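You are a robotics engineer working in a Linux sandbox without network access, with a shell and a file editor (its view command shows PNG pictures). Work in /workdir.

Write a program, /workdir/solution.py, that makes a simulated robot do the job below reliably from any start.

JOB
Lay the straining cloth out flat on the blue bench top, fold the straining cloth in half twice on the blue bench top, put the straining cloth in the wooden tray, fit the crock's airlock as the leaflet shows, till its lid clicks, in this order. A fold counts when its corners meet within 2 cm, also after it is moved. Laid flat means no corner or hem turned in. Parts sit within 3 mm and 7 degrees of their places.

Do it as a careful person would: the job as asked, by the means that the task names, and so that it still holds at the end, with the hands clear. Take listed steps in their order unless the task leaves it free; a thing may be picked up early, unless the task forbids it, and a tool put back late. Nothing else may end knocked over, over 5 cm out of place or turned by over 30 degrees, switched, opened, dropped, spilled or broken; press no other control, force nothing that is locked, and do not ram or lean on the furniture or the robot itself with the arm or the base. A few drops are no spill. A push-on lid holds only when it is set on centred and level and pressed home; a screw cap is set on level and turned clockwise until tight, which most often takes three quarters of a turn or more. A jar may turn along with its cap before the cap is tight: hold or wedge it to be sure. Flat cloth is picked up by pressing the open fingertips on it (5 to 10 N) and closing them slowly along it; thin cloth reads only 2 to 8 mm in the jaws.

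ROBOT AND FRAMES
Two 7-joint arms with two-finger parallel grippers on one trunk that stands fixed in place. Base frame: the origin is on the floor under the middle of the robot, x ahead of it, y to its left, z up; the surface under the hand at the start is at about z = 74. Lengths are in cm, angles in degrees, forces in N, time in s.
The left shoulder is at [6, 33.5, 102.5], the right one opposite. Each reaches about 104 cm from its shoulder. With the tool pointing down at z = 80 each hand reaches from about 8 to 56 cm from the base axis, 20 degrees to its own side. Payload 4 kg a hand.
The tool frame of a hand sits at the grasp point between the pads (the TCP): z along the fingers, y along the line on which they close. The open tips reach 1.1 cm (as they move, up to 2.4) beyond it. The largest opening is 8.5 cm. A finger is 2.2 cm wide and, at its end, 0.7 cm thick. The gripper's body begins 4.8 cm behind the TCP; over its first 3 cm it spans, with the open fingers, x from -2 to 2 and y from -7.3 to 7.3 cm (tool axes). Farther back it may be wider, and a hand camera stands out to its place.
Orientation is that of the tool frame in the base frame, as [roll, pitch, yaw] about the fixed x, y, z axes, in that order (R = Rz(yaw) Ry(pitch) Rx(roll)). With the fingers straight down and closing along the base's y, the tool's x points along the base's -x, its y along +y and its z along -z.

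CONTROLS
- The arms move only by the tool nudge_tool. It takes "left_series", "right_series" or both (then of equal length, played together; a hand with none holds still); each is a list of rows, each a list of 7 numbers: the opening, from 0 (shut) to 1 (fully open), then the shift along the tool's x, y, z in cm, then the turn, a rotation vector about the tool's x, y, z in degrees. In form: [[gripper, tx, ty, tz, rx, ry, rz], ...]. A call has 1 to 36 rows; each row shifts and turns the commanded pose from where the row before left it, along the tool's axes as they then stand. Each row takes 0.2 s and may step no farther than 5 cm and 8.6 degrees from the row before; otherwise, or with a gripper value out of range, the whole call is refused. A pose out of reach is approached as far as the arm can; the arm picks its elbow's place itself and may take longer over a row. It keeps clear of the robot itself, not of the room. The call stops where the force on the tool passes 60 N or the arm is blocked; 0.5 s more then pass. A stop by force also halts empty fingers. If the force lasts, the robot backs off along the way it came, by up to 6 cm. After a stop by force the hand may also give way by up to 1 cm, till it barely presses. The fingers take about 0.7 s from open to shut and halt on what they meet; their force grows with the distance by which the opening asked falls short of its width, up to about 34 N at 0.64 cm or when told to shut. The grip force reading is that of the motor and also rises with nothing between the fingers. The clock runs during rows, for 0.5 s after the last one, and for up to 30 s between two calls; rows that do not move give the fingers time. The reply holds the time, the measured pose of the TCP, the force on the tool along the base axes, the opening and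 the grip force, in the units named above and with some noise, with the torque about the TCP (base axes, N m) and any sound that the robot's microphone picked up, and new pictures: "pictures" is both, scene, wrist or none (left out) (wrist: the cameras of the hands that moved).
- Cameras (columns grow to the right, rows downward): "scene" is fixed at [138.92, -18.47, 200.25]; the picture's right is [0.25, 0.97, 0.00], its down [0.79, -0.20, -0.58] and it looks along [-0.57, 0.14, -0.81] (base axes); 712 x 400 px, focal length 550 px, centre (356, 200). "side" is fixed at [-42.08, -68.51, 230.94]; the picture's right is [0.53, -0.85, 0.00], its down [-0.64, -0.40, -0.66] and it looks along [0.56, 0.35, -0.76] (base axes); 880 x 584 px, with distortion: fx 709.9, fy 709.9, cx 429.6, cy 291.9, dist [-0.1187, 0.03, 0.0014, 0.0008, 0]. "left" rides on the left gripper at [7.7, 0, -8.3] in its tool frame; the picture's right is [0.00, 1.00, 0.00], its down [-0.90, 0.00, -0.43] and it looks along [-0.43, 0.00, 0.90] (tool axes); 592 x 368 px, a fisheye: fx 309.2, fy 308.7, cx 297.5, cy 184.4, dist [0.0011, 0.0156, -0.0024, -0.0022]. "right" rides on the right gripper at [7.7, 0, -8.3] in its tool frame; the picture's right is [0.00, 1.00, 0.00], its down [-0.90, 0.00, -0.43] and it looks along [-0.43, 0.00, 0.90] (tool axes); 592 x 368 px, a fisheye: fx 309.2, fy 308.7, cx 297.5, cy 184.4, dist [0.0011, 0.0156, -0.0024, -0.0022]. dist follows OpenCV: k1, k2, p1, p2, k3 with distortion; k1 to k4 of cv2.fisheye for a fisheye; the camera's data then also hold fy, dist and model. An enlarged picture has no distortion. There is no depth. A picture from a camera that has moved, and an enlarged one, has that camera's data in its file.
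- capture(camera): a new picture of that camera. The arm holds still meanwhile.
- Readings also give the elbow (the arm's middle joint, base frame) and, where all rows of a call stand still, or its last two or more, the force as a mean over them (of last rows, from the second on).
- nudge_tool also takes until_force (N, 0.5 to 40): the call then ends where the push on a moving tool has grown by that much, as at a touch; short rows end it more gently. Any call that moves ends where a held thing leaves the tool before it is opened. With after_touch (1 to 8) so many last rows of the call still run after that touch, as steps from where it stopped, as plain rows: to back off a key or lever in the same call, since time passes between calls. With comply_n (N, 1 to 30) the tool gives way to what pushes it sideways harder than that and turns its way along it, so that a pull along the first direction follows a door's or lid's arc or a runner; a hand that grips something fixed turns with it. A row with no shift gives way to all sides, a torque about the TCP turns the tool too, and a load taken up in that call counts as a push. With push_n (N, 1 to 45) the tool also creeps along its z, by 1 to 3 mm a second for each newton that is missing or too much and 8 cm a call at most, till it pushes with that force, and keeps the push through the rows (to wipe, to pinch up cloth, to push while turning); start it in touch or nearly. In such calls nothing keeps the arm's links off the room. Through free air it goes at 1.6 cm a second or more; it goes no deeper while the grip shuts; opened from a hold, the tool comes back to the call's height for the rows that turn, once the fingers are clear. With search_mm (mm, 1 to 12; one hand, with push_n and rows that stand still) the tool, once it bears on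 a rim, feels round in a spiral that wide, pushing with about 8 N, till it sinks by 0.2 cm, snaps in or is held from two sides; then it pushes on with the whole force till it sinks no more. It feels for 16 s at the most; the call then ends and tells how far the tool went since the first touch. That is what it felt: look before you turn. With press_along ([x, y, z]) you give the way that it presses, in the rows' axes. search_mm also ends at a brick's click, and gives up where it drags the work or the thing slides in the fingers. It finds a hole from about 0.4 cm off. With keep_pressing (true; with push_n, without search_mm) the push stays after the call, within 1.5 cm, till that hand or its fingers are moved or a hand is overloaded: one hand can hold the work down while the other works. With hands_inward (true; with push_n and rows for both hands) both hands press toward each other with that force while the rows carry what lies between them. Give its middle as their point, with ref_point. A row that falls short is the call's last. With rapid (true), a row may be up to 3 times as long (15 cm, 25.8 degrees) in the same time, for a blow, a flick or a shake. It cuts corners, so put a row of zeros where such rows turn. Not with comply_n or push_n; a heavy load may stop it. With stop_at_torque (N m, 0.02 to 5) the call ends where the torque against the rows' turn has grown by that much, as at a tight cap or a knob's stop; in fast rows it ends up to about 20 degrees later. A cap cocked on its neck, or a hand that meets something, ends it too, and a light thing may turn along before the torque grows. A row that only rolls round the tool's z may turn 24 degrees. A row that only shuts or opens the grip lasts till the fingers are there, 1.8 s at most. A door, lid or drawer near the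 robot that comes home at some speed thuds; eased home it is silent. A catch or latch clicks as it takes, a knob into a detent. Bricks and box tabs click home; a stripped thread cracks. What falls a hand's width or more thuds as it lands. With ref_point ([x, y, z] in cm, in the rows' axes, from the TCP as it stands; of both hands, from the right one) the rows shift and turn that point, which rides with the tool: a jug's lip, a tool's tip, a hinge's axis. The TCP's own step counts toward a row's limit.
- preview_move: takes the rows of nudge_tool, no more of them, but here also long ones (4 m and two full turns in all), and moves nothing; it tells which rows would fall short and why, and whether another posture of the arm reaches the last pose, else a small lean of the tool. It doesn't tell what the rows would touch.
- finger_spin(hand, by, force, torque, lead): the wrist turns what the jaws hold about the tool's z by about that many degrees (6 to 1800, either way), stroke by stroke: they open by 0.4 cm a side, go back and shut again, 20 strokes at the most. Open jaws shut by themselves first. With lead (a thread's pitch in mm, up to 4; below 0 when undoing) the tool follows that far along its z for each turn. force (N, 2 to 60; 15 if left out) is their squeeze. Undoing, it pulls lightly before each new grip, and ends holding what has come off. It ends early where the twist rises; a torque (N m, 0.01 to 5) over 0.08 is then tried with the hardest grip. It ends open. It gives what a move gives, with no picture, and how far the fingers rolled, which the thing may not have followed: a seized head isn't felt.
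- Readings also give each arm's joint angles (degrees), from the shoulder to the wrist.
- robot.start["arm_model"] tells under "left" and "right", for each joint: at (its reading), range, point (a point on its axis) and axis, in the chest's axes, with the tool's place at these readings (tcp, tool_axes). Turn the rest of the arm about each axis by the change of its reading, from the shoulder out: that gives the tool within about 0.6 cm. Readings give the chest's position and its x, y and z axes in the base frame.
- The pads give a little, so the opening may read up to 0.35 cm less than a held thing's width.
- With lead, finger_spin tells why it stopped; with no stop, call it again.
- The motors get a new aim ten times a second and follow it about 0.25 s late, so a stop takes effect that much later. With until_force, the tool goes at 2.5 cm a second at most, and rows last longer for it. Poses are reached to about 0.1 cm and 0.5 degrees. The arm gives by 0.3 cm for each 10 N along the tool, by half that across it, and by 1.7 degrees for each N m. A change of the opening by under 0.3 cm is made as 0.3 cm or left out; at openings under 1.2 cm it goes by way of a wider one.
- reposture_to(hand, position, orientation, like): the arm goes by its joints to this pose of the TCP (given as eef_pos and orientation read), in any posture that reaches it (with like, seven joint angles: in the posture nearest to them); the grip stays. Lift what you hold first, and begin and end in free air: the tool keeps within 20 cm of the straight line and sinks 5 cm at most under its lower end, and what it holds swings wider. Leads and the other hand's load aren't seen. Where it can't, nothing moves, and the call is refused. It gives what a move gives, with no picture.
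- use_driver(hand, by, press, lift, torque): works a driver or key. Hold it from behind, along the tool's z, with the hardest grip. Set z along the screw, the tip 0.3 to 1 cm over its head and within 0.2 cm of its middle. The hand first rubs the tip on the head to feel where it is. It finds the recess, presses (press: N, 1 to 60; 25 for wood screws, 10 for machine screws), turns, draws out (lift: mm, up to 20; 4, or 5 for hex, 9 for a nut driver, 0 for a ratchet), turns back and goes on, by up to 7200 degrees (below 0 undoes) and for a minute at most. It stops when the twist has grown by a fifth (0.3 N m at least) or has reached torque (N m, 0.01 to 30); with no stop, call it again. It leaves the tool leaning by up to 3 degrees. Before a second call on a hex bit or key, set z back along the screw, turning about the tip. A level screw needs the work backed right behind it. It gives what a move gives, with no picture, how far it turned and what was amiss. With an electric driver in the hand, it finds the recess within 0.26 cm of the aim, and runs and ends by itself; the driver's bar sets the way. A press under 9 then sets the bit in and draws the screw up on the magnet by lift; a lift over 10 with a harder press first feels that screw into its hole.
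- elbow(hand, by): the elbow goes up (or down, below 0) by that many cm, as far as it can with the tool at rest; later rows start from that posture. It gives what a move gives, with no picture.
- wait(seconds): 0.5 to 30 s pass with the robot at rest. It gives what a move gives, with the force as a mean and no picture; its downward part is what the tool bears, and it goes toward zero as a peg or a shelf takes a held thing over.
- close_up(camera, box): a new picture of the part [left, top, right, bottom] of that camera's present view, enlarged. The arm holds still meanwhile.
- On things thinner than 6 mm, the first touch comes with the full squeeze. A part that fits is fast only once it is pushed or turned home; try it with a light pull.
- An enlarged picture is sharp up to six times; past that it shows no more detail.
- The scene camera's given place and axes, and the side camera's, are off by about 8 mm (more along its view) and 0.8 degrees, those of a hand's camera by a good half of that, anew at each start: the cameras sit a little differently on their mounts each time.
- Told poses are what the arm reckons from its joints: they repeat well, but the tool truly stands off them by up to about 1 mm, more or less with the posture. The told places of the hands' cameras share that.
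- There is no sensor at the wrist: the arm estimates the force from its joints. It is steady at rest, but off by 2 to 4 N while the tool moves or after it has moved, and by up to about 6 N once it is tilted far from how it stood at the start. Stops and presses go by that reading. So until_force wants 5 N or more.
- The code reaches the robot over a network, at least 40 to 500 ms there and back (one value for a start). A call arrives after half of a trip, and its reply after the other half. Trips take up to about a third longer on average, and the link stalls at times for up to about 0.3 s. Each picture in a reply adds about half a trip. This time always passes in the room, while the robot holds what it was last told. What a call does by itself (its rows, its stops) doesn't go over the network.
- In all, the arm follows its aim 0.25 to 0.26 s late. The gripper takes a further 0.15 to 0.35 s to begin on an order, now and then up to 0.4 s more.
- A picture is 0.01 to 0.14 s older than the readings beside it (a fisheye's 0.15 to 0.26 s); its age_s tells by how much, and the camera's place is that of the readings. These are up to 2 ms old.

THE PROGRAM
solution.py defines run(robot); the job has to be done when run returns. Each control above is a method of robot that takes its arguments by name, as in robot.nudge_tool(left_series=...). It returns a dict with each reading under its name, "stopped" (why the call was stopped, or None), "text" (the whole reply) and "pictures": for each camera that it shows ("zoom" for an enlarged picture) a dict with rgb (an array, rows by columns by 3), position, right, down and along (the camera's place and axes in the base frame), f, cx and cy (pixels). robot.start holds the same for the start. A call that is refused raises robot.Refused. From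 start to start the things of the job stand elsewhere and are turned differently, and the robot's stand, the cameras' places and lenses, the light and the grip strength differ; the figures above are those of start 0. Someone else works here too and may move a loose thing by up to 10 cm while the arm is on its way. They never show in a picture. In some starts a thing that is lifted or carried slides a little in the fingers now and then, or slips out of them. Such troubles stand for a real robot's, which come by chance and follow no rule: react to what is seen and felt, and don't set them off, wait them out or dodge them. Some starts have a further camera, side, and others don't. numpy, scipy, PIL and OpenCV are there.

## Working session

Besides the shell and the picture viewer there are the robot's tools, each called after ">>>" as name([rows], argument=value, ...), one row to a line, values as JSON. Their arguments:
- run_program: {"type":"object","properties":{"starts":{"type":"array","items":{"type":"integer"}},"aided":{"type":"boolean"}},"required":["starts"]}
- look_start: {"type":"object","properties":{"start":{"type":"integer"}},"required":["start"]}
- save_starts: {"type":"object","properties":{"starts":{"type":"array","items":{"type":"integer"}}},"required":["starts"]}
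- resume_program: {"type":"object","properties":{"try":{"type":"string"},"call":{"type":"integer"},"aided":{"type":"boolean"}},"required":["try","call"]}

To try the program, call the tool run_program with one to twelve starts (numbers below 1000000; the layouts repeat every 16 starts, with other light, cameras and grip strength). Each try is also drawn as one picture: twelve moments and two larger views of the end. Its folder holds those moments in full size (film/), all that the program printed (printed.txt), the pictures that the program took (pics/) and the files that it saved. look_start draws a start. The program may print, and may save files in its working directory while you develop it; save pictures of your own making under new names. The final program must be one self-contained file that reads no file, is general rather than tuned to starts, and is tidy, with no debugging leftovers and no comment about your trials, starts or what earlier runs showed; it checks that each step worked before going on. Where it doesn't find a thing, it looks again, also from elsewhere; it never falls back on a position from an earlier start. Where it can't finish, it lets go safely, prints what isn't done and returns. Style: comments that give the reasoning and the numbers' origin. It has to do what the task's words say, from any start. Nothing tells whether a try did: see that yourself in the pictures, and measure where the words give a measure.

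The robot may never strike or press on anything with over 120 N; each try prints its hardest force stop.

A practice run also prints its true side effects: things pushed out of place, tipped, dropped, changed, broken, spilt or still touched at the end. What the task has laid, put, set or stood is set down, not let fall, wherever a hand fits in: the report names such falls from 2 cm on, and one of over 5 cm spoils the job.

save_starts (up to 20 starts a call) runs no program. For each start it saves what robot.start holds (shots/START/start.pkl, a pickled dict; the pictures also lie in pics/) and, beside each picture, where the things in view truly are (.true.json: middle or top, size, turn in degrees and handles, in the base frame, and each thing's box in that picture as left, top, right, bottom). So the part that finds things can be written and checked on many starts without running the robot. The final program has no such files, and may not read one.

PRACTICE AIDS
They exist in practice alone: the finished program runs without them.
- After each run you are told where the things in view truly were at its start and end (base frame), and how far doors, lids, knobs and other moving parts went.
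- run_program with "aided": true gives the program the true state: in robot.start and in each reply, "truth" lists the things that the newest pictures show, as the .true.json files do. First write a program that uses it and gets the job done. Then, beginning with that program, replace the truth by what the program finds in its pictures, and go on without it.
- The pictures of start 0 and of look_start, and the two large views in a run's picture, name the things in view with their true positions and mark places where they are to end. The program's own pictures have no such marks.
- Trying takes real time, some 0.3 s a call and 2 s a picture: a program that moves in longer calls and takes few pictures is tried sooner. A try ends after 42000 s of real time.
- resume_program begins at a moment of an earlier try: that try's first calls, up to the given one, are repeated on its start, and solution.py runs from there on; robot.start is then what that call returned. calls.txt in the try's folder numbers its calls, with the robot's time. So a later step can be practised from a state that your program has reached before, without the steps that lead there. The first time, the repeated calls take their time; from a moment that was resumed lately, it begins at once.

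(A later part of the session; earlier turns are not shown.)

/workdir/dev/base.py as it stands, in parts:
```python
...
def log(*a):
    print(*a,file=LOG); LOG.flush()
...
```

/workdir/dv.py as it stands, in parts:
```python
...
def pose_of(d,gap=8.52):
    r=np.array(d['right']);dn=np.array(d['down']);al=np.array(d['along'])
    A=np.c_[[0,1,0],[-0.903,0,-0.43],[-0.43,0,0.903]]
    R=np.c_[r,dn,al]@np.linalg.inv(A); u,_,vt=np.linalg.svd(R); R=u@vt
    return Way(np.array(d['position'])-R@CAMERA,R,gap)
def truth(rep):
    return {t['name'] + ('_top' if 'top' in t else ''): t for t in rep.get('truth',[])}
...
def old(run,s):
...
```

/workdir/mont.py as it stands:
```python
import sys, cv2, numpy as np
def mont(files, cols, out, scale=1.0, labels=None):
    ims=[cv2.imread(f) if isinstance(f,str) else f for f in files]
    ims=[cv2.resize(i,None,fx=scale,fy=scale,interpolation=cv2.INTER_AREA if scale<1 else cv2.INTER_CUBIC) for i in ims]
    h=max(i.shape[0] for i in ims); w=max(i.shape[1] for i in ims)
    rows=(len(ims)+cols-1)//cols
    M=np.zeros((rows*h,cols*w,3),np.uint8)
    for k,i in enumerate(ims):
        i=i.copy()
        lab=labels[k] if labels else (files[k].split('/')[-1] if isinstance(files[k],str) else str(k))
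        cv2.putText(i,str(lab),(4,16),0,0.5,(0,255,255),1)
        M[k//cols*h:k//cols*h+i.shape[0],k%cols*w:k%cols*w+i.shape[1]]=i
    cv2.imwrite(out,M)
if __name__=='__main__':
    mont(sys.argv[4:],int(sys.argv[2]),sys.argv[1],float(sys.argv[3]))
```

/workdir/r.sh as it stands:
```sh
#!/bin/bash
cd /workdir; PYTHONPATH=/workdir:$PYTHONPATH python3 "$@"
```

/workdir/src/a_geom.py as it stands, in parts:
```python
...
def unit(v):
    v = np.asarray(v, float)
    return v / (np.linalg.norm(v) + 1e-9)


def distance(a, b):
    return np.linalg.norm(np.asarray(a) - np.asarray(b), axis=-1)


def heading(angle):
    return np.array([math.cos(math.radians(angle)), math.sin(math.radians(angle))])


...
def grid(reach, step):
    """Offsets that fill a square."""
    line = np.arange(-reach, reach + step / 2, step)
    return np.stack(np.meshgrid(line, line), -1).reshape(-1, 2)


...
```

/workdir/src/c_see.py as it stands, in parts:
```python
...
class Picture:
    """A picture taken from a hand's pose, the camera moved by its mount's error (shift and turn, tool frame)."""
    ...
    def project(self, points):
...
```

View /workdir/v/a.png

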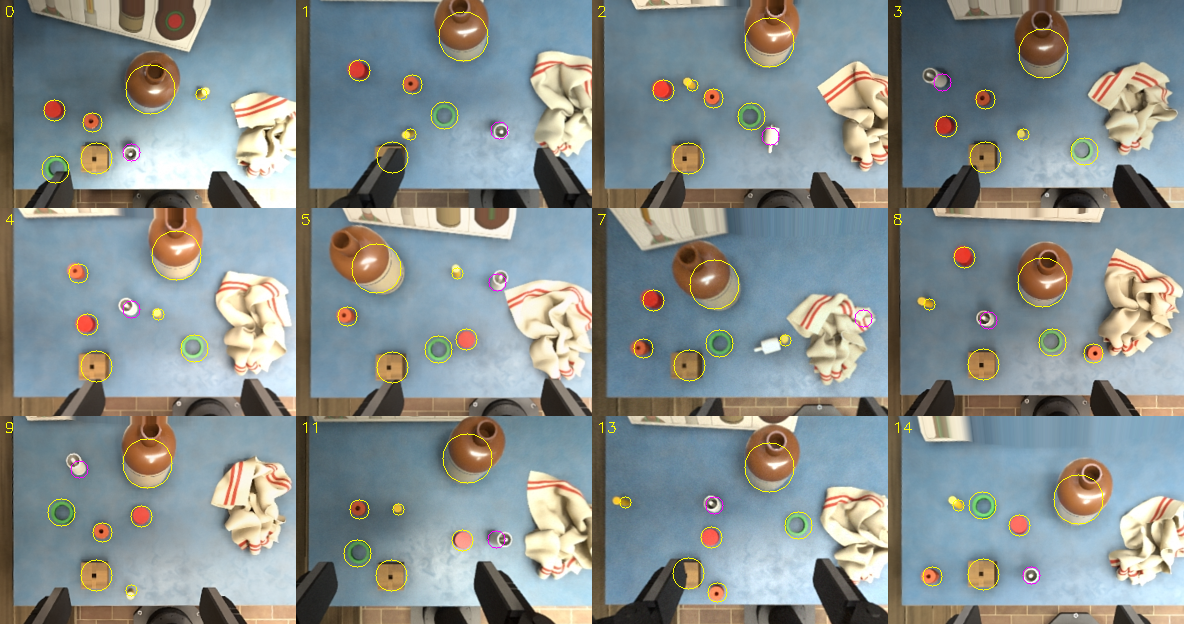

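```bash
cd /workdir; for s in 9 13 2 7; do echo == $s; grep -v -e '^CAL' runs/012_start$s/log.txt | cut -c1-210; done
```

```text
== 9
layout 9 23.0
PART ring cost 0.0 lean 10 az 0 az2 0 t 28.4
 bench fit [-0.17  0.02  0.  ] 0.88 [-0.14  0.01  0.1 ] 0.9
 grip l=5.64/30 [1.1, 0.5, -0.3]
 carried l=5.64/30
 held fit [0.09 0.06 0.  ] 0.78 [0.09 0.06 0.  ] 0.78 true [ 0.26  0.04 -0.57] 0 [91.8, 92.9] e [68.34 18.06 92.87]
 seat fit [-0.19  0.08  0.  ] 0.88 [-0.21  0.08 -0.1 ] 0.89
 aim off [ 0. -0.]
 down 2.40 [2.0, -1.3, 1.0] l=5.64/30 left joints allow a turn about the tool's z of: [210.0, -180.0]
 in [73.4 18.2 87.3] 0 [86.8, 87.9] [73.4, 18.1, 81.6]
 set [73.3 18.2 87.3] 0 [86.8, 87.9] [73.4, 18.1, 81.6]
PART bung cost 0.0 lean 10 az 0 az2 0 t 51.5
 bench fit [-0.22  0.04  0.  ] 0.94 [-0.19  0.04  0.1 ] 0.94
 grip l=3.19/17 [0.4, -0.9, 2.1]
 carried l=3.19/17
 held fit [-0.01  0.08 -0.2 ] 0.67 [0.09 0.07 0.  ] 0.66 true [ 0.19  0.12 -1.4 ] 0 [91.8, 94.6] e [68.41 18.08 94.6 ]
 seat fit [-0.21  0.06  0.  ] 0.89 [-0.23  0.06 -0.1 ] 0.89
 aim off [0.03 0.06]
 down 1.06 [3.3, -1.2, -1.4] l=3.19/17 left joints allow a turn about the tool's z of: [210.0, -180.0] / stopped in row 11 (left hand): the force on the tool changed by as much as was asked; the commanded pose 
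 push 12 1.61 [0.3, -0.4, 8.7] left joints allow a turn about the tool's z of: [210.0, -180.0]
 push 22 1.77 [-4.1, -0.5, 21.0] left joints allow a turn about the tool's z of: [210.0, -180.0]
 in [73.4 18.2 89. ] 1 [87.6, 90.5] [73.4, 18.1, 81.6]
 set [73.4 18.1 89. ] 1 [87.6, 90.4] [73.4, 18.1, 81.6]
OFF 0 {'left': [0.42, 0.42]} None [] [[15.8, 51.8, 7.2, 47.6, -3.8, 70.8, -10.9]]
OFF 1 {'left': [0.4, 0.28]} None [] [[16.0, 52.4, 7.4, 46.3, -3.6, 72.0, -11.1]]
OFF 2 {'left': [0.4, 0.42]} None [] [[16.0, 52.9, 7.4, 45.4, -3.6, 72.7, -11.1]]
 press 10 tip z 90.30 [-5.4, 2.3, 10.6] left joints allow a turn about the tool's z of: [200.0, -180.0]
 press 25 tip z 90.30 [-10.2, 3.5, 25.4] left joints allow a turn about the tool's z of: [200.0, -180.0]
 press 40 tip z 90.30 [-15.2, 4.7, 40.3] left joints allow a turn about the tool's z of: [210.0, -180.0]
 press 45 tip z 90.29 [-17.4, 5.3, 44.7] left joints allow a turn about the tool's z of: [210.0, -180.0]
 pressed [73.4 18.2 89. ] 0 [87.6, 90.4] [73.4, 18.1, 81.6]
PART cup cost 0.0 lean 10 az 0 az2 0 t 96.9
OFF 0 {'left': [2.19, 0.21]} None [] [[0.3, 48.7, 4.9, 65.9, -5.3, 55.7, 5.1]]
 bench fit [-0.22 -0.03  0.  ] 0.89 [-0.33 -0.03 -0.3 ] 0.95
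 grip l=3.41/30 [-0.4, -0.5, -1.3]
 carried l=3.41/30
 held fit [-0.26 -0.01 -0.5 ] 0.66 [0.1 0.  0. ] 0.49 true [ 0.26 -0.01 -2.95] 0 [92.9, 99.9] e [68.34 18.11 99.35]
 seat fit [-0.22  0.11  0.  ] 0.93 [-0.21  0.11  0.1 ] 0.93
 aim off [0.01 0.  ]
 down 2.20 [0.6, -0.4, 2.4] l=3.41/29 left joints allow a turn about the tool's z of: [200.0, -180.0]
 push 12 2.21 [-2.3, 0.2, 11.6] left joints allow a turn about the tool's z of: [210.0, -180.0]
 push 22 2.24 [-4.5, 1.0, 21.1] left joints allow a turn about the tool's z of: [210.0, -180.0]
 in [73.4 18.2 91.7] 0 [88.2, 95.2] [73.4, 18.1, 81.6]
 set [73.4 18.2 91.7] 0 [88.2, 95.2] [73.4, 18.1, 81.6]
OFF 0 {'left': [0.42, 0.3]} None [] [[14.9, 50.8, 5.5, 40.9, -2.4, 78.4, -11.4]]
OFF 1 {'left': [0.3, 0.15]} None [] [[14.8, 51.5, 5.5, 39.3, -2.5, 79.5, -11.4]]
 press 10 tip z 95.19 [-3.4, 0.9, 10.5] left joints allow a turn about the tool's z of: [200.0, -180.0]
 press 25 tip z 95.16 [-7.3, 2.2, 25.5] left joints allow a turn about the tool's z of: [200.0, -180.0]
 press 40 tip z 95.16 [-11.0, 3.1, 40.3] left joints allow a turn about the tool's z of: [200.0, -180.0]
 press 45 tip z 95.26 [-1.4, 0.4, 1.6] left joints allow a turn about the tool's z of: [200.0, -180.0] / stops so far: 1 / stopped in row 8 (left hand): the arm was blocked; the commanded pose is now the measur
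 pressed [73.5 18.1 91.7] 1 [88.2, 95.3] [73.4, 18.1, 81.6]
PART float cost 0.2 lean 15 az 15 az2 0 t 143.3
OFF 0 {'left': [1.12, 1.6]} None [] [[33.2, 15.7, 9.2, 130.2, 19.6, 22.2, -57.1]]
 bench fit [-0.2   0.05  0.  ] 0.9 [0.03 0.07 0.6 ] 0.92
 grip l=1.97/22 [0.3, -0.6, 0.5]
 carried l=1.97/23
 held fit [0.25 0.03 0.3 ] 0.85 [0.13 0.01 0.  ] 0.81 true [ 0.22 -0.05 -1.96] 0 [97.8, 101.8] e [ 68.48  18.05 101.76]
 seat fit [-0.05  0.02  0.  ] 0.85 [-0.06  0.03 -0.4 ] 0.95
 aim off [-0.1   0.08]
 down 2.96 [-0.1, -1.2, -2.9] l=1.97/22 left joints allow a turn about the tool's z of: [210.0, -180.0] / stops so far: 1
 in [73.5 18.1 94.4] 0 [92.4, 96.4] [73.4, 18.1, 81.6]
 set [73.5 18.1 93.6] 1 [91.6, 95.6] [73.4, 18.1, 81.6]
PART lid cost 0.2 lean 15 az 30 az2 0 t 168.3
 bench fit [-0.19  0.    0.  ] 0.96 [-0.17  0.01  0.1 ] 0.97
 grip l=4.15/30 [0.4, 0.4, -1.9]
 carried l=4.15/29
 held fit [ 0.09 -0.13  0.  ] 0.88 [ 0.09 -0.13  0.  ] 0.88 true [ 0.21 -0.13 -1.1 ] 0 [97.2, 99.4] e [68.49 18.03 99.4 ]
 seat fit [-0.06  0.02  0.  ] 0.86 [-0.07  0.02 -0.3 ] 0.95
 aim off [-0.1   0.16]
 down 0.53 [0.4, -0.8, 0.3] l=4.15/30 left joints allow a turn about the tool's z of: [210.0, -180.0] / stops so far: 1 / stopped in row 8 (left hand): the force on the tool changed by as much as was asked; the
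 push 12 0.63 [-2.7, 0.2, 12.0] left joints allow a turn about the tool's z of: [210.0, -180.0] / stops so far: 1
 push 22 0.74 [-5.0, 0.7, 20.4] left joints allow a turn about the tool's z of: [210.0, -180.0] / heard: snap / stops so far: 1
 in [73.5 18.1 95.1] 0 [94.0, 96.2] [73.4, 18.1, 81.6]
 set [73.5 18.1 95.1] 0 [94.0, 96.2] [73.4, 18.1, 81.6]
OFF 0 {'left': [0.47, 0.45]} None [] [[15.4, 45.3, 3.7, 51.0, 0.8, 68.5, -13.0]]
 press 10 tip z 96.18 [-1.7, -0.8, 9.9] left joints allow a turn about the tool's z of: [210.0, -180.0] / stops so far: 1
 press 25 tip z 96.15 [-5.4, 0.2, 24.9] left joints allow a turn about the tool's z of: [210.0, -180.0] / stops so far: 1
 press 40 tip z 96.13 [-8.1, 1.0, 40.3] left joints allow a turn about the tool's z of: [210.0, -180.0] / stops so far: 1
 press 45 tip z 96.31 [-1.0, -0.9, 2.4] left joints allow a turn about the tool's z of: [210.0, -180.0] / stops so far: 2 / stopped in row 8 (left hand): the arm was blocked; the commanded pose is now the measu
 pressed [73.7 18.1 95.1] 1 [94.0, 96.3] [73.4, 18.1, 81.6]
END 211.4 -14.899999999999999
== 13
layout 13 19.0
PART ring cost 0.0 lean 10 az 0 az2 0 t 23.1
 bench fit [ 0.18 -0.18  0.  ] 0.89 [ 0.21 -0.18  0.1 ] 0.9
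 grip l=5.60/26 [-1.5, -0.6, 0.5]
 carried l=5.60/27
 held fit [ 0.09 -0.24  0.  ] 0.8 [ 0.09 -0.24  0.  ] 0.8 true [-0.27 -0.03 -0.53] 0 [91.7, 92.8] e [62.57 15.63 92.83]
 seat fit [ 0.19 -0.15  0.  ] 0.86 [ 0.17 -0.15 -0.2 ] 0.88
 aim off [0.1 0.1]
 down 2.40 [0.1, 1.0, 2.6] l=5.60/26 left joints allow a turn about the tool's z of: [220.0, -190.0] / head pan, tilt: [-2.7, 53.3]
 in [67.5 15.8 87.4] 0 [86.8, 87.9] [67.6, 15.7, 81.6]
 set [67.5 15.8 87.3] 0 [86.8, 87.9] [67.6, 15.7, 81.6]
PART bung cost 0.2 lean 10 az 75 az2 0 t 42.5
 bench fit [0.25 0.08 0.  ] 0.95 [0.26 0.15 0.2 ] 0.95
 grip l=3.36/17 [-0.2, -1.6, 0.2]
 carried l=3.36/16
 held fit [-0.13 -0.12 -0.6 ] 0.71 [ 0.21 -0.04  0.  ] 0.65 true [-0.2   0.11 -1.4 ] 0 [91.8, 94.6] e [62.6  15.69 94.6 ]
 seat fit [ 0.14 -0.17  0.  ] 0.87 [ 0.12 -0.16 -0.2 ] 0.88
 aim off [0.01 0.1 ]
 down 0.09 [-0.1, -0.4, 1.2] l=3.36/17 left joints allow a turn about the tool's z of: [220.0, -180.0] / head pan, tilt: [-2.7, 53.3] / stopped in row 8 (left hand): the force on the tool changed by as much as 
 search 0.84 [-0.2, -1.1, 0.9] left joints allow a turn about the tool's z of: [220.0, -180.0] / the left tool went since the first touch: [0.71, 0.04, -0.75] / head pan, tilt: [-2.7, 53.3] / stopped in row 5 (
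 push 12 0.85 [-4.8, 0.0, 11.3] left joints allow a turn about the tool's z of: [220.0, -180.0] / head pan, tilt: [-2.7, 53.3]
 push 22 1.41 [-4.7, 1.5, 18.8] left joints allow a turn about the tool's z of: [220.0, -190.0] / head pan, tilt: [-2.7, 53.3]
 in [67.9 15.7 89.9] 29 [87.4, 92.3] [67.6, 15.7, 81.6]
 set [67.9 15.7 90. ] 25 [87.7, 92.3] [67.6, 15.7, 81.6]
PART cup cost 0.0 lean 10 az 0 az2 0 t 73.4
OFF 0 {'left': [0.92, 0.94]} None [] [[-3.2, 31.6, -11.1, 98.8, 10.1, 39.6, -12.8]]
 bench fit [ 0.23 -0.22  0.  ] 0.85 [ 0.1  -0.22 -0.4 ] 0.94
 grip l=3.44/23 [-0.8, -0.3, 0.3]
 carried l=3.44/23
 held fit [ 0.03 -0.19 -0.3 ] 0.67 [ 0.2 -0.2  0. ] 0.5 true [-0.18 -0.02 -2.91] 0 [94.8, 101.8] e [ 62.58  15.62 101.21]
 seat fit [ 0.84 -0.15  0.  ] 0.63 [ 0.83 -0.15 -0.1 ] 0.63
 aim off [0.04 0.  ]
 down 0.69 [0.9, -1.0, -0.1] l=3.44/23 left joints allow a turn about the tool's z of: [220.0, -170.0] / head pan, tilt: [-2.7, 53.3] / stopped in row 10 (left hand): the force on the tool changed by as much as
 push 12 0.92 [1.4, -0.2, 11.2] left joints allow a turn about the tool's z of: [220.0, -170.0] / head pan, tilt: [-2.7, 53.3]
 push 22 2.03 [2.8, -1.2, 18.3] left joints allow a turn about the tool's z of: [220.0, -180.0] / head pan, tilt: [-2.7, 53.3]
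 in [68.5 15.6 94.8] 7 [91.1, 98.6] [67.6, 15.7, 81.6]
 set [73.5 22.7 75.7] 90 [73.7, 77.7] [67.6, 15.7, 81.6]
FAILED cup
== 2
layout 2 20.1
PART ring cost 0.1 lean 10 az 30 az2 0 t 24.9
 bench fit [-0.25 -0.29  0.  ] 0.79 [-0.35 -0.35 -0.4 ] 0.91
 grip l=5.65/41 [-1.7, 0.2, -1.0]
 carried l=5.65/42
 held fit [-0.2  -0.21 -0.5 ] 0.79 [ 0.17 -0.28  0.  ] 0.52 true [ 0.37  0.02 -0.48] 0 [91.7, 92.8] e [69.23 15.78 92.78]
 seat fit [-0.61 -0.21  0.  ] 0.7 [-0.69 -0.24 -0.6 ] 0.88
 aim off [0.07 0.03]
 down 1.11 [2.4, -1.3, -1.7] l=5.65/42 left joints allow a turn about the tool's z of: [210.0, -170.0] / stopped in row 11 (left hand): the force on the tool changed by as much as was asked; the commanded pose 
 in [74.2 15.8 88.7] 9 [87.6, 89.8] [74.3, 15.8, 81.6]
 set [74.4 15.7 87.3] 0 [86.8, 87.9] [74.3, 15.8, 81.6]
PART bung cost 0.1 lean 10 az -15 az2 -15 t 44.7
 bench fit [-0.41 -0.1   0.  ] 0.91 [-0.53 -0.07 -0.4 ] 0.94
 grip l=3.28/22 [-2.2, -1.0, -1.1]
 carried l=3.28/22
 held fit [-0.25 -0.09 -0.6 ] 0.65 [-0.08 -0.16  0.  ] 0.48 true [ 0.38 -0.07 -1.4 ] 2 [91.7, 94.6] e [69.22 17.17 94.5 ]
 seat fit [-0.62 -0.08  0.  ] 0.78 [-0.67 -0.09 -0.5 ] 0.9
 aim off [ 0.27 -0.07]
 down 0.90 [0.5, -1.5, 0.3] l=3.28/22 left joints allow a turn about the tool's z of: [200.0, -180.0] / stopped in row 10 (left hand): the force on the tool changed by as much as was asked; the commanded pose n
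 push 12 1.70 [-1.7, 0.9, 10.6] left joints allow a turn about the tool's z of: [200.0, -180.0]
 push 22 1.72 [-5.4, 1.9, 21.4] left joints allow a turn about the tool's z of: [200.0, -190.0]
 in [74.3 15.8 89. ] 0 [87.6, 90.4] [74.3, 15.8, 81.6]
 set [74.3 15.8 89. ] 0 [87.6, 90.4] [74.3, 15.8, 81.6]
OFF 0 {'left': [0.45, 0.51]} None [] [[5.7, 56.6, -26.4, 41.9, 22.8, 74.7, -8.0]]
OFF 1 {'left': [0.37, 0.36]} None [] [[6.4, 57.5, -25.9, 39.6, 22.9, 76.4, -8.0]]
 press 10 tip z 90.35 [-6.5, 1.7, 10.4] left joints allow a turn about the tool's z of: [190.0, -180.0]
 press 25 tip z 90.34 [-10.2, 2.7, 24.7] left joints allow a turn about the tool's z of: [190.0, -180.0]
 press 40 tip z 90.32 [-14.7, 4.0, 40.2] left joints allow a turn about the tool's z of: [190.0, -180.0]
 press 45 tip z 90.36 [-5.3, 0.5, 2.8] left joints allow a turn about the tool's z of: [190.0, -180.0] / stops so far: 1 / stopped in row 8 (left hand): the arm was blocked (hand on something outside); the comm
 pressed [74.4 15.8 89. ] 0 [87.6, 90.4] [74.3, 15.8, 81.6]
OFF 0 {'left': [0.62, 1.31]} None [] [[46.0, 16.0, 11.6, 126.0, 37.6, 20.5, -69.2]]
LYING 174.1835257661992 [46.37747862 15.0789134 ] 3.995511529436197 -2.9703069373135933 {'name': 'airlock cup', 'centre': [50.2, 14.8, 75.7], 'size': [3.4, 3.4, 7.0], 'yaw': 83.0, 'tilt': 90, 'foot_top_z': [73.
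PART cup cost 0.2 lean 30 az -5.816474233800799 az2 0 t 90.2
 grip l=3.32/33 [-1.3, 0.5, 1.8]
 carried l=3.32/33
 held fit [ 0.12 -0.14 -0.6 ] 0.93 [-0.28 -0.08  0.  ] 0.56 true [ 0.03  0.02 -2.6 ] 1 [93.2, 100.3] e [65.37 15.78 99.3 ]
 seat fit [-0.43 -0.17  0.  ] 0.78 [-0.07 -0.16 -0.5 ] 0.86
 aim off [-0.05  0.03]
 down 0.39 [-4.4, -0.7, 4.9] l=3.32/33 left joints allow a turn about the tool's z of: [350.0, -340.0] / stops so far: 1 / stopped in row 8 (left hand): the force on the tool changed by as much as was asked; th
 push 12 0.40 [-5.9, -0.8, 11.3] left joints allow a turn about the tool's z of: [350.0, -340.0] / stops so far: 1
 push 22 0.42 [-7.9, 0.0, 21.8] left joints allow a turn about the tool's z of: [350.0, -340.0] / stops so far: 1
 in [74.  15.7 93.9] 0 [90.4, 97.4] [74.3, 15.7, 81.6]
 set [81.9 12.6 75.7] 90 [73.4, 78.1] [74.3, 15.7, 81.6]
FAILED cup
== 7
layout 7 22.8
PART ring cost 0.1 lean 10 az -45 az2 0 t 27.7
 bench fit [-0.07 -0.15  0.  ] 0.7 [ 0.   -0.24  0.4 ] 0.9
 grip l=4.84/0 [-1.5, 1.2, 2.9]
 carried l=4.84/0
 held fit [-0.29 -0.69 -0.3 ] 0.15 [-0.22 -0.65  0.  ] 0.13 true [ -5.96   8.1  -18.27] 0 [74.0, 75.1] e [65.46 38.8  92.77]
 seat fit [-0.04 -0.28  0.  ] 0.81 [-0.02 -0.28  0.2 ] 0.86
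 aim off [0.07 0.04]
 down 2.41 [0.6, 1.2, 4.9] l=4.84/0 left joints allow a turn about the tool's z of: [200.0, -210.0]
 in [59.5 46.9 74.5] 0 [74.0, 75.1] [70.5, 38.8, 81.6]
 set [59.5 46.9 74.5] 0 [74.0, 75.1] [70.5, 38.8, 81.6]
FAILED ring
```

```bash
cd /workdir; cat > /tmp/l.py <<'E'
from dv import *
ims=[];lab=[]
for s in (9,13,2,7):
    R,T,E=old('012',s)
    for t,r in R[11:]:
        im=r['pictures']['zoom']['rgb'][:,:,::-1]; ims.append(cv2.resize(im,(118,118),interpolation=cv2.INTER_AREA)); lab.append('%d%s'%(s,t))
mont(ims,10,'v/a.png',1,lab)
E
./r.sh /tmp/l.py
```

```text
(no output)
```

View /workdir/v/a.png

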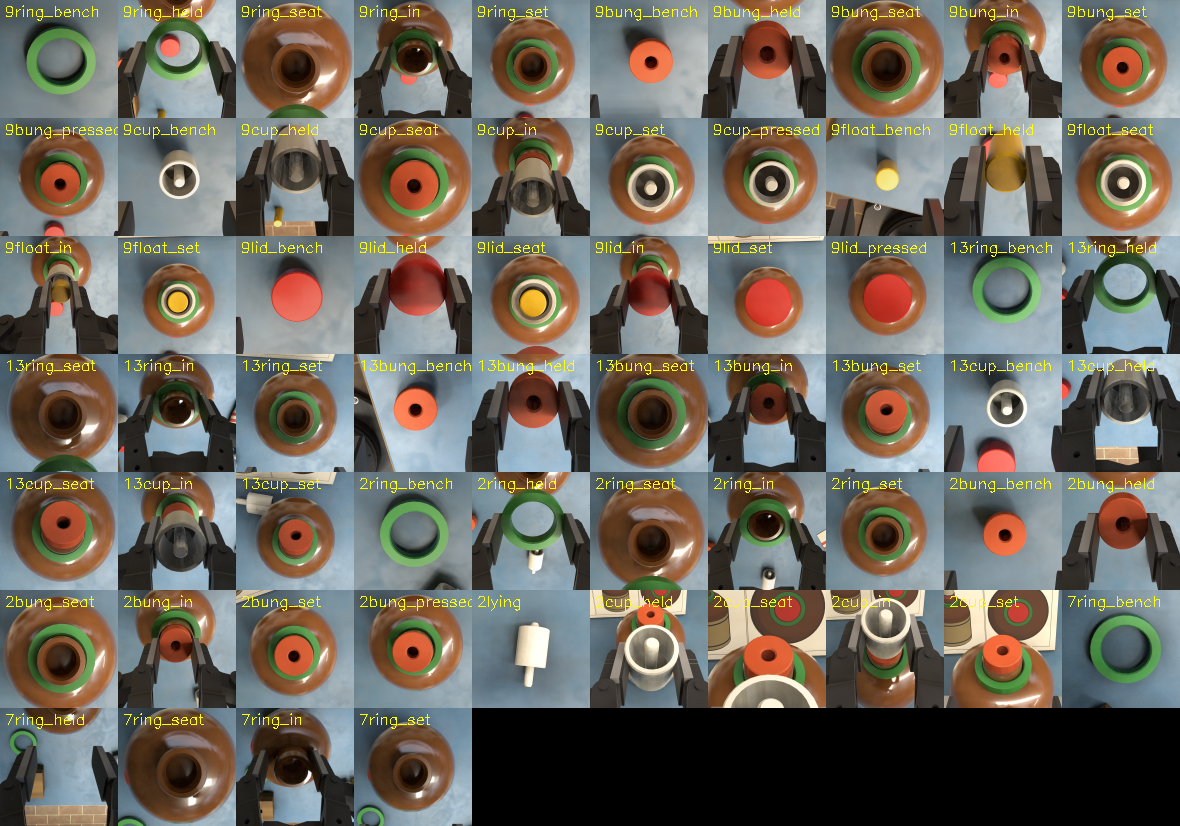

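```bash
cd /workdir; cat > src/e_circle.py <<'E'
Circle = namedtuple('Circle', 'centre axis support')


def find_circle(picture, guess, radii, reach, rise, axis=UP, tilt=0.0):
    """Concentric circles of known radii within reach of guess, rise of its height and tilt degrees of the axis.

    Their size in the picture tells how far away they are, so the answer hardly depends on the camera's mount.
    """
    light = cv2.GaussianBlur(np.log(picture.rgb.astype(np.float32) + 20), (0, 0), picture.data['f'] / 900)
    ray = np.asarray(guess) - picture.position
    sides = np.array([unit(np.cross(axis, LEFT)), unit(np.cross(axis, np.cross(axis, LEFT)))])
    spokes = np.array([heading(angle) for angle in range(0, 360, 6)]) @ sides

    def support(states, width):
        """States are rows of shift in x and y, rise along the line of sight, and two slopes."""
        centres = guess + np.c_[states[:, :2], np.zeros(len(states))] + states[:, 2:3] * ray / ray[2]
        sloped = spokes - (states[:, 3:] @ sides @ spokes.T)[..., None] * axis
        inner, outer = (cv2.remap(light, picture.project(centres[:, None] + np.concatenate(
            [sloped * (radius + offset) for radius in radii], 1)).astype(np.float32), None, cv2.INTER_LINEAR,
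            borderMode=cv2.BORDER_REPLICATE) for offset in (-width, width))
        step = np.linalg.norm(outer - inner, axis=2)
        return centres, (step / (step + 0.15)).mean(1)

    shifts = grid(reach, 0.07)
    states = np.vstack([np.c_[shifts, np.full(len(shifts), up), np.zeros((len(shifts), 2))]
                        for up in np.linspace(-rise, rise, 2 * int(rise / 0.35) + 1) * (rise > 0.35)])
    state = states[np.concatenate([support(some, 0.06)[1] for some in np.array_split(states, 20)]).argmax()]
    limits = np.array([reach + 0.1, reach + 0.1, rise, math.radians(tilt), math.radians(tilt)])
    steps = np.array(np.meshgrid(*[[0, -1, 1] if limit else [0] for limit in limits])).reshape(5, -1).T
    for size in 0.8 ** np.arange(14):
        states = np.clip(state + steps * size * (0.04, 0.04, 0.15, 0.04, 0.04), -limits, limits)
        centres, scores = support(states, 0.035)
        state = states[scores.argmax()]
    return Circle(centres[scores.argmax()], unit(axis + state[3:] @ sides), scores.max())


E
cat > /tmp/l.py <<'E'
from dv import *
import time
np.set_printoptions(precision=2,suppress=True,linewidth=200)
NAMES={'crock':'cider crock','ring':'green neck ring','lid':'red airlock lid','bung':'rubber bung','cup':'airlock cup','float':'yellow float'}
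RAD={'crock':(1.8,1.45),'ring':(2.75,1.98),'bung':(1.75,0.52),'cup':(1.7,1.4),'float':(0.9,),'lid':(2.05,)}
SEAT={'ring':'crock','bung':'crock','cup':'bung','float':'cup','lid':'cup'}
rows=[]
for s in (9,13,2,7):
    R,T,E=old('012',s)
    for t,r in R[11:]:
        if '_' not in t: continue
        k,w=t.split('_')
        if w in('in','pressed'): continue
        n=SEAT[k] if w=='seat' else k
        tt=truth(r).get(NAMES[n])
        if not tt or tt['tilt']>3 or (s==7 and w in('held','set')): continue
        top=np.r_[tt['centre'][:2],tt['foot_top_z'][1]-(0.6 if n=='cup' else 0)]
        d=r['pictures']['zoom']; P=Picture(d,pose_of(d),E['left']); t0=time.time()
        c=find_circle(P,top,RAD[n],0.8,0.8); c2=find_circle(P,top,RAD[n],0.8,0.8,tilt=10); c0=find_circle(P,top,RAD[n],0.8,0)
        rows.append((n,w,s,'%s %.2f | z0 %s %.2f | tilt %s %s %.2f  dist %.1f %.1fs'%(c.centre-top,c.support,(c0.centre-top)[:2],c0.support,c2.centre-top,np.degrees(c2.axis[:2]).round(1),c2.support,distance(P.position,top),time.time()-t0)))
for r in sorted(rows): print(*r)
E
./r.sh /tmp/l.py
```

```text
bung bench 2 [ 0.04 -0.07  0.49] 0.84 | z0 [-0.11 -0.06] 0.79 | tilt [ 0.04 -0.07  0.45] [ 0.6 -0.5] 0.84  dist 21.3 0.2s
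bung bench 9 [-0.08 -0.02  0.47] 0.85 | z0 [-0.25 -0.05] 0.80 | tilt [-0.09 -0.02  0.43] [0.7 0. ] 0.85  dist 21.2 0.2s
bung bench 13 [0.1  0.02 0.51] 0.86 | z0 [ 0.06 -0.15] 0.82 | tilt [ 0.1  -0.    0.43] [0.2 1.1] 0.86  dist 21.3 0.2s
bung held 2 [-0.1  -0.14  0.04] 0.68 | z0 [-0.12 -0.14] 0.68 | tilt [-0.44  0.01 -0.72] [ 7.  -4.4] 0.80  dist 12.8 0.2s
bung held 9 [-0.12 -0.08  0.1 ] 0.66 | z0 [-0.18 -0.08] 0.65 | tilt [-0.55 -0.07 -0.72] [ 8.6 -1.6] 0.76  dist 12.8 0.2s
bung held 13 [ 0.04 -0.07 -0.02] 0.68 | z0 [ 0.05 -0.06] 0.68 | tilt [-0.28 -0.07 -0.68] [ 9.1 -0.3] 0.79  dist 13.0 0.2s
bung seat 2 [-0.46 -0.03  0.45] 0.78 | z0 [-0.14 -0.04] 0.73 | tilt [-0.51 -0.03  0.53] [ 0.9 -0.3] 0.78  dist 24.1 0.2s
bung seat 9 [-0.15 -0.05  0.46] 0.86 | z0 [-0.2  -0.06] 0.80 | tilt [-0.15 -0.04  0.48] [-0.3  1.6] 0.86  dist 18.3 0.2s
bung set 2 [-0.16 -0.04  0.44] 0.88 | z0 [-0.19 -0.07] 0.81 | tilt [-0.16 -0.04  0.43] [-0.3  0.8] 0.88  dist 15.5 0.2s
bung set 9 [-0.13  0.07  0.41] 0.87 | z0 [-0.16  0.05] 0.81 | tilt [-0.13  0.07  0.41] [-0.7  1.1] 0.88  dist 14.9 0.2s
crock seat 2 [-0.1  -0.1   0.36] 0.75 | z0 [-0.13 -0.09] 0.69 | tilt [-0.1  -0.07  0.52] [-6.3  4.8] 0.76  dist 16.8 0.2s
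crock seat 2 [-0.14 -0.1   0.17] 0.75 | z0 [-0.16 -0.1 ] 0.72 | tilt [-0.15 -0.1   0.21] [-2.7  0.8] 0.75  dist 15.1 0.2s
crock seat 7 [-0.04 -0.17  0.11] 0.73 | z0 [-0.03 -0.15] 0.73 | tilt [-0.02 -0.17  0.02] [ 2.5 -5.4] 0.73  dist 14.1 0.2s
crock seat 9 [-0.14  0.01  0.53] 0.76 | z0 [-0.19  0.01] 0.73 | tilt [-0.15  0.02  0.52] [-9.4  2.7] 0.77  dist 16.8 0.2s
crock seat 9 [-0.18  0.02  0.12] 0.76 | z0 [-0.19  0.02] 0.75 | tilt [-0.18  0.01  0.16] [-3.2 -1.6] 0.76  dist 14.9 0.2s
crock seat 13 [-0.02 -0.02  0.12] 0.76 | z0 [-0.02 -0.02] 0.75 | tilt [-0.02 -0.02  0.14] [-1.9 -1.6] 0.76  dist 15.1 0.2s
crock seat 13 [-0.06 -0.03  0.09] 0.75 | z0 [-0.06 -0.03] 0.74 | tilt [-0.06 -0.03  0.11] [-1.3  0.5] 0.75  dist 17.0 0.2s
cup bench 9 [-0.25 -0.1  -0.05] 0.81 | z0 [-0.24 -0.1 ] 0.81 | tilt [-0.25 -0.1  -0.03] [-0.2  0.2] 0.81  dist 19.4 0.2s
cup bench 13 [-0.05 -0.1  -0.05] 0.79 | z0 [-0.03 -0.09] 0.79 | tilt [-0.11 -0.12 -0.19] [-0.4 -3.3] 0.79  dist 19.5 0.2s
cup held 2 [-0.13 -0.05 -0.11] 0.86 | z0 [-0.18 -0.05] 0.83 | tilt [-0.14 -0.05 -0.08] [ 0.3 -1. ] 0.86  dist 11.5 0.2s
cup held 9 [-0.44 -0.01 -0.19] 0.66 | z0 [-0.27 -0.02] 0.64 | tilt [-0.35 -0.02 -0.05] [-1.7  0.2] 0.68  dist 11.1 0.2s
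cup held 13 [ 0.01 -0.02  0.02] 0.70 | z0 [-0.   -0.02] 0.69 | tilt [-0.11  0.01 -0.09] [-1.8  2.7] 0.71  dist 11.4 0.2s
cup seat 9 [-0.13 -0.03 -0.17] 0.82 | z0 [-0.13 -0.04] 0.81 | tilt [-0.14 -0.03 -0.14] [-4.3  2.3] 0.82  dist 18.8 0.2s
cup seat 9 [-0.15 -0.03 -0.1 ] 0.84 | z0 [-0.14 -0.03] 0.84 | tilt [-0.13 -0.03 -0.12] [6.2 1.1] 0.84  dist 15.8 0.2s
cup set 9 [-0.23  0.02 -0.08] 0.84 | z0 [-0.22  0.02] 0.83 | tilt [-0.24  0.01 -0.03] [-5.1 -2.2] 0.84  dist 13.4 0.2s
float bench 9 [0.07 0.01 0.8 ] 0.79 | z0 [-0.2  -0.08] 0.76 | tilt [0.07 0.01 0.8 ] [4.2 0. ] 0.80  dist 21.5 0.1s
float held 9 [0.07 0.03 0.55] 0.87 | z0 [-0.23 -0.01] 0.78 | tilt [0.08 0.03 0.55] [ 0.  -0.1] 0.87  dist 12.8 0.1s
float set 9 [-0.19  0.01  0.8 ] 0.93 | z0 [-0.23 -0.05] 0.84 | tilt [-0.18  0.01  0.8 ] [4.3 4.7] 0.93  dist 17.6 0.1s
lid bench 9 [-0.09 -0.01  0.41] 0.84 | z0 [-0.25 -0.11] 0.79 | tilt [-0.1  -0.02  0.36] [0.7 0.3] 0.84  dist 20.7 0.1s
lid held 9 [-0.13 -0.03  0.14] 0.83 | z0 [-0.18 -0.01] 0.73 | tilt [-0.14 -0.03  0.09] [1.5 0.4] 0.84  dist 12.1 0.1s
lid set 9 [-0.19  0.05  0.25] 0.80 | z0 [-0.25  0.03] 0.75 | tilt [-0.18  0.04  0.25] [ 1.6 -1.6] 0.80  dist 14.7 0.1s
ring bench 2 [0.02 0.03 0.27] 0.70 | z0 [-0.06 -0.02] 0.62 | tilt [0.01 0.02 0.25] [0.4 0. ] 0.70  dist 21.4 0.2s
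ring bench 7 [ 0.09 -0.12  0.24] 0.73 | z0 [ 0.04 -0.07] 0.66 | tilt [ 0.08 -0.12  0.21] [ 0.3 -0.6] 0.74  dist 20.4 0.2s
ring bench 9 [-0.1  -0.05  0.26] 0.72 | z0 [-0.18 -0.05] 0.64 | tilt [-0.11 -0.05  0.23] [0.6 0.3] 0.73  dist 20.9 0.2s
ring bench 13 [ 0.02 -0.05  0.3 ] 0.70 | z0 [-0.05 -0.05] 0.61 | tilt [ 0.01 -0.05  0.23] [1.  0.2] 0.71  dist 21.2 0.2s
ring held 2 [-0.05 -0.09  0.16] 0.70 | z0 [-0.12 -0.1 ] 0.61 | tilt [-0.06 -0.09  0.14] [0.6 0.2] 0.71  dist 12.9 0.2s
ring held 9 [-0.14 -0.02  0.15] 0.70 | z0 [-0.2  -0.01] 0.63 | tilt [-0.17 -0.02  0.18] [1.6 0.7] 0.68  dist 12.6 0.2s
ring held 13 [ 0.13 -0.06  0.25] 0.73 | z0 [ 0.03 -0.06] 0.61 | tilt [ 0.11 -0.06  0.2 ] [ 1.1 -0.2] 0.74  dist 13.0 0.2s
ring set 2 [-0.18 -0.03  0.39] 0.76 | z0 [-0.25 -0.01] 0.61 | tilt [-0.24 -0.01  0.44] [-9.8  2.7] 0.78  dist 17.7 0.2s
ring set 9 [-0.12 -0.05  0.39] 0.82 | z0 [-0.14 -0.06] 0.63 | tilt [-0.12 -0.07  0.4 ] [-1.1 -4.1] 0.82  dist 16.1 0.2s
ring set 13 [ 0.08 -0.08  0.32] 0.79 | z0 [ 0.07 -0.14] 0.64 | tilt [ 0.07 -0.12  0.35] [-1.5 -6.1] 0.80  dist 16.4 0.2s
```

```bash
cd /workdir; cat > /tmp/l2.py <<'E'
from dv import *
np.set_printoptions(precision=3,suppress=True,linewidth=200)
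NAMES={'crock':'cider crock','ring':'green neck ring','lid':'red airlock lid','bung':'rubber bung','cup':'airlock cup','float':'yellow float'}
RAD={'crock':(1.82,1.47),'ring':(2.79,2.0),'bung':(1.79,0.53),'cup':(1.7,1.39),'float':(0.94,),'lid':(2.09,)}
SEAT={'ring':'crock','bung':'crock','cup':'bung','float':'cup','lid':'cup'}
rows=[];ims=[];lab=[]
from scipy.signal import find_peaks
for s in (9,13,2,7):
    R,T,E=old('012',s)
    for t,r in R[11:]:
        if '_' not in t: continue
        k,w=t.split('_')
        if w in('in','pressed'): continue
        n=SEAT[k] if w=='seat' else k
        tt=truth(r).get(NAMES[n])
        if not tt or tt['tilt']>3 or (s==7 and w in('held','set')): continue
        top=np.r_[tt['centre'][:2],tt['foot_top_z'][1]-(0.6 if n=='cup' else 0)]
        d=r['pictures']['zoom']; P=Picture(d,pose_of(d),E['left'])
        c=find_circle(P,top,RAD[n],0.5,0)
        rr=np.arange(0.2,3.1,0.005); sp=np.array([heading(a) for a in range(0,360,4)])
        px=P.project(c.centre+np.c_[sp,np.zeros(len(sp))][None]*rr[:,None,None]).astype(np.float32)
        L=cv2.remap(np.log(P.rgb.astype(np.float32)+20),px,None,cv2.INTER_LINEAR); g=np.linalg.norm(ndi.gaussian_filter1d(L,3,axis=0,order=1),axis=2); g=np.median(g,1)*100
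        pk=find_peaks(g,height=max(0.5,g.max()*0.15),distance=15)[0]
        rows.append((n,w,s,c.centre-top,rr[pk],g[pk].round(1)))
        if w=='held' or (n=='crock' and s==9) or (n=='cup' and w=='seat'):
            im=cv2.convertScaleAbs(P.rgb[:,:,::-1],alpha=1.6)
            for q in RAD[n]:
                for p in P.project(c.centre+np.c_[sp,np.zeros(len(sp))][::2]*q): cv2.circle(im,(int(p[0]),int(p[1])),1,(255,255,0),-1)
            ims.append(cv2.resize(im,(240,240),interpolation=cv2.INTER_AREA)); lab.append('%d %s'%(s,t))
for r in sorted(rows,key=lambda r:r[:3]): print(*r)
mont(ims,5,'v/a.png',1,lab)
E
./r.sh /tmp/l2.py
```

```text
bung bench 2 [-0.102 -0.033  0.   ] [0.505 1.795] [19.7  7.6]
bung bench 9 [-0.233 -0.022  0.   ] [0.51 1.79] [21.3  8.6]
bung bench 13 [ 0.069 -0.124  0.   ] [0.505 0.645 1.72  1.795] [19.8  3.8  3.5  9. ]
bung held 2 [-0.114 -0.113  0.   ] [0.41 0.51] [ 1.8 11.4]
bung held 9 [-0.179 -0.111  0.   ] [0.265 0.35  0.425 0.515 1.775] [1.3 1.2 1.8 8.1 1.2]
bung held 13 [ 0.063 -0.102  0.   ] [0.24  0.325 0.42  0.51  0.605 1.645 1.785] [2.  1.7 2.5 6.2 1.1 2.2 1.5]
bung seat 2 [-0.141 -0.029  0.   ] [0.515 1.8  ] [10.6  8.3]
bung seat 9 [-0.19  -0.047  0.   ] [0.435 0.51  1.8  ] [ 2.8 18.7  7.7]
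bung set 2 [-0.182 -0.043  0.   ] [0.435 0.51  0.64  1.805] [ 4.5 21.3  3.5  7.5]
bung set 9 [-0.158  0.07   0.   ] [0.42 0.51 1.8 ] [ 3.4 20.1  7.5]
crock seat 2 [-0.163 -0.102  0.   ] [1.26  1.34  1.475 1.815 1.895] [1.5 1.5 7.9 3.7 6. ]
crock seat 2 [-0.138 -0.103  0.   ] [1.265 1.46  1.91 ] [1.9 6.4 8.4]
crock seat 7 [-0.04  -0.168  0.   ] [0.24  0.32  0.42  0.53  0.64  0.72  0.8   0.885 0.965 1.11  1.215 1.295 1.465 1.885] [1.4 1.7 1.2 1.3 1.3 1.2 1.3 1.2 1.5 1.8 1.6 1.7 7.3 4.5]
crock seat 9 [-0.185  0.018  0.   ] [1.465 1.81  1.89 ] [9.6 4.7 7.6]
crock seat 9 [-0.182  0.012  0.   ] [1.465 1.805 1.885 2.585] [ 6.1  5.3 20.9  4. ]
crock seat 13 [-0.027 -0.022  0.   ] [0.285 0.63  0.715 0.8   0.935 1.07  1.145 1.255 1.345 1.465 1.81  1.89 ] [1.4 1.4 1.5 1.4 1.3 1.9 1.6 2.  1.4 6.7 4.1 8.3]
crock seat 13 [-0.058 -0.037  0.   ] [1.115 1.25  1.465 1.81  1.895 2.66 ] [ 2.4  2.4  6.3  4.6 11.8  2.4]
cup bench 9 [-0.24  -0.099  0.   ] [1.39 1.69] [11.5  6.4]
cup bench 13 [-0.031 -0.094  0.   ] [1.395 1.7  ] [11.9  4.4]
cup held 2 [-0.183 -0.047  0.   ] [1.375 1.67 ] [ 7.4 11. ]
cup held 9 [-0.279 -0.016  0.   ] [0.345 0.455 0.53  0.61  0.74  0.815 0.955 1.305 1.415 1.61 ] [0.9 1.2 1.3 0.9 0.7 0.7 0.8 0.7 4.3 4.6]
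cup held 13 [-0.006 -0.023  0.   ] [0.265 0.345 0.475 0.56  0.66  0.755 0.85  0.93  1.03  1.17  1.415 1.62 ] [1.  1.1 1.2 1.2 1.1 1.4 1.  1.3 1.  1.  6.  4.7]
cup seat 9 [-0.127 -0.034  0.   ] [0.33  0.46  1.15  1.39  1.685] [ 4.8 28.4 16.6  6.8 13.7]
cup seat 9 [-0.146 -0.035  0.   ] [0.94  1.13  1.39  1.685] [ 3.9  9.7 10.  14.5]
cup set 9 [-0.216  0.02   0.   ] [0.49  1.4   1.695] [15.3  8.4 14.5]
float bench 9 [-0.136 -0.04   0.   ] [0.845 0.945] [5.3 5.8]
float held 9 [-0.166  0.03   0.   ] [0.94] [13.9]
float set 9 [-0.196  0.006  0.   ] [0.855 0.95 ] [ 4.8 29.1]
lid bench 9 [-0.185 -0.066  0.   ] [1.995 2.085] [ 6.8 10.6]
lid held 9 [-0.195 -0.044  0.   ] [2.085] [10.]
lid set 9 [-0.189  0.049  0.   ] [2.    2.085 2.795 2.905 3.045] [3.9 6.4 1.  1.6 1.6]
ring bench 2 [-0.06  -0.018  0.   ] [1.98  2.105 2.805] [6.1 8.  3.3]
ring bench 7 [ 0.033 -0.07   0.   ] [1.62 1.84 1.98 2.09 2.8 ] [1.2 0.9 5.9 3.6 3.5]
ring bench 9 [-0.189 -0.051  0.   ] [1.98 2.1  2.8 ] [7.5 5.4 3.5]
ring bench 13 [-0.065 -0.052  0.   ] [1.67  1.985 2.1   2.805] [1.  5.4 6.3 3.1]
ring held 2 [-0.148 -0.097  0.   ] [1.99  2.105 2.815] [5.9 2.5 3.2]
ring held 9 [-0.227 -0.024  0.   ] [1.975 2.11  2.81 ] [6.3 2.2 2.7]
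ring held 13 [-0.012 -0.059  0.   ] [2.015 2.125 2.82 ] [5.7 4.3 3.4]
ring set 2 [-0.189 -0.041  0.   ] [1.28  1.355 1.48  1.93  2.01  2.11  2.805] [2.1 1.2 2.1 1.7 4.5 7.6 4.9]
ring set 9 [-0.116 -0.043  0.   ] [1.62  1.975 2.075 2.805] [ 2.5  2.8 14.4  5. ]
ring set 13 [ 0.057 -0.089  0.   ] [0.34  0.505 0.645 0.735 0.83  0.935 1.05  1.175 1.27  1.385 1.54  1.93  2.02  2.1   2.805] [1.2 1.2 1.2 1.4 1.2 1.2 1.2 2.1 1.8 1.8 1.7 1.9 7.9 5.9 5. ]
```

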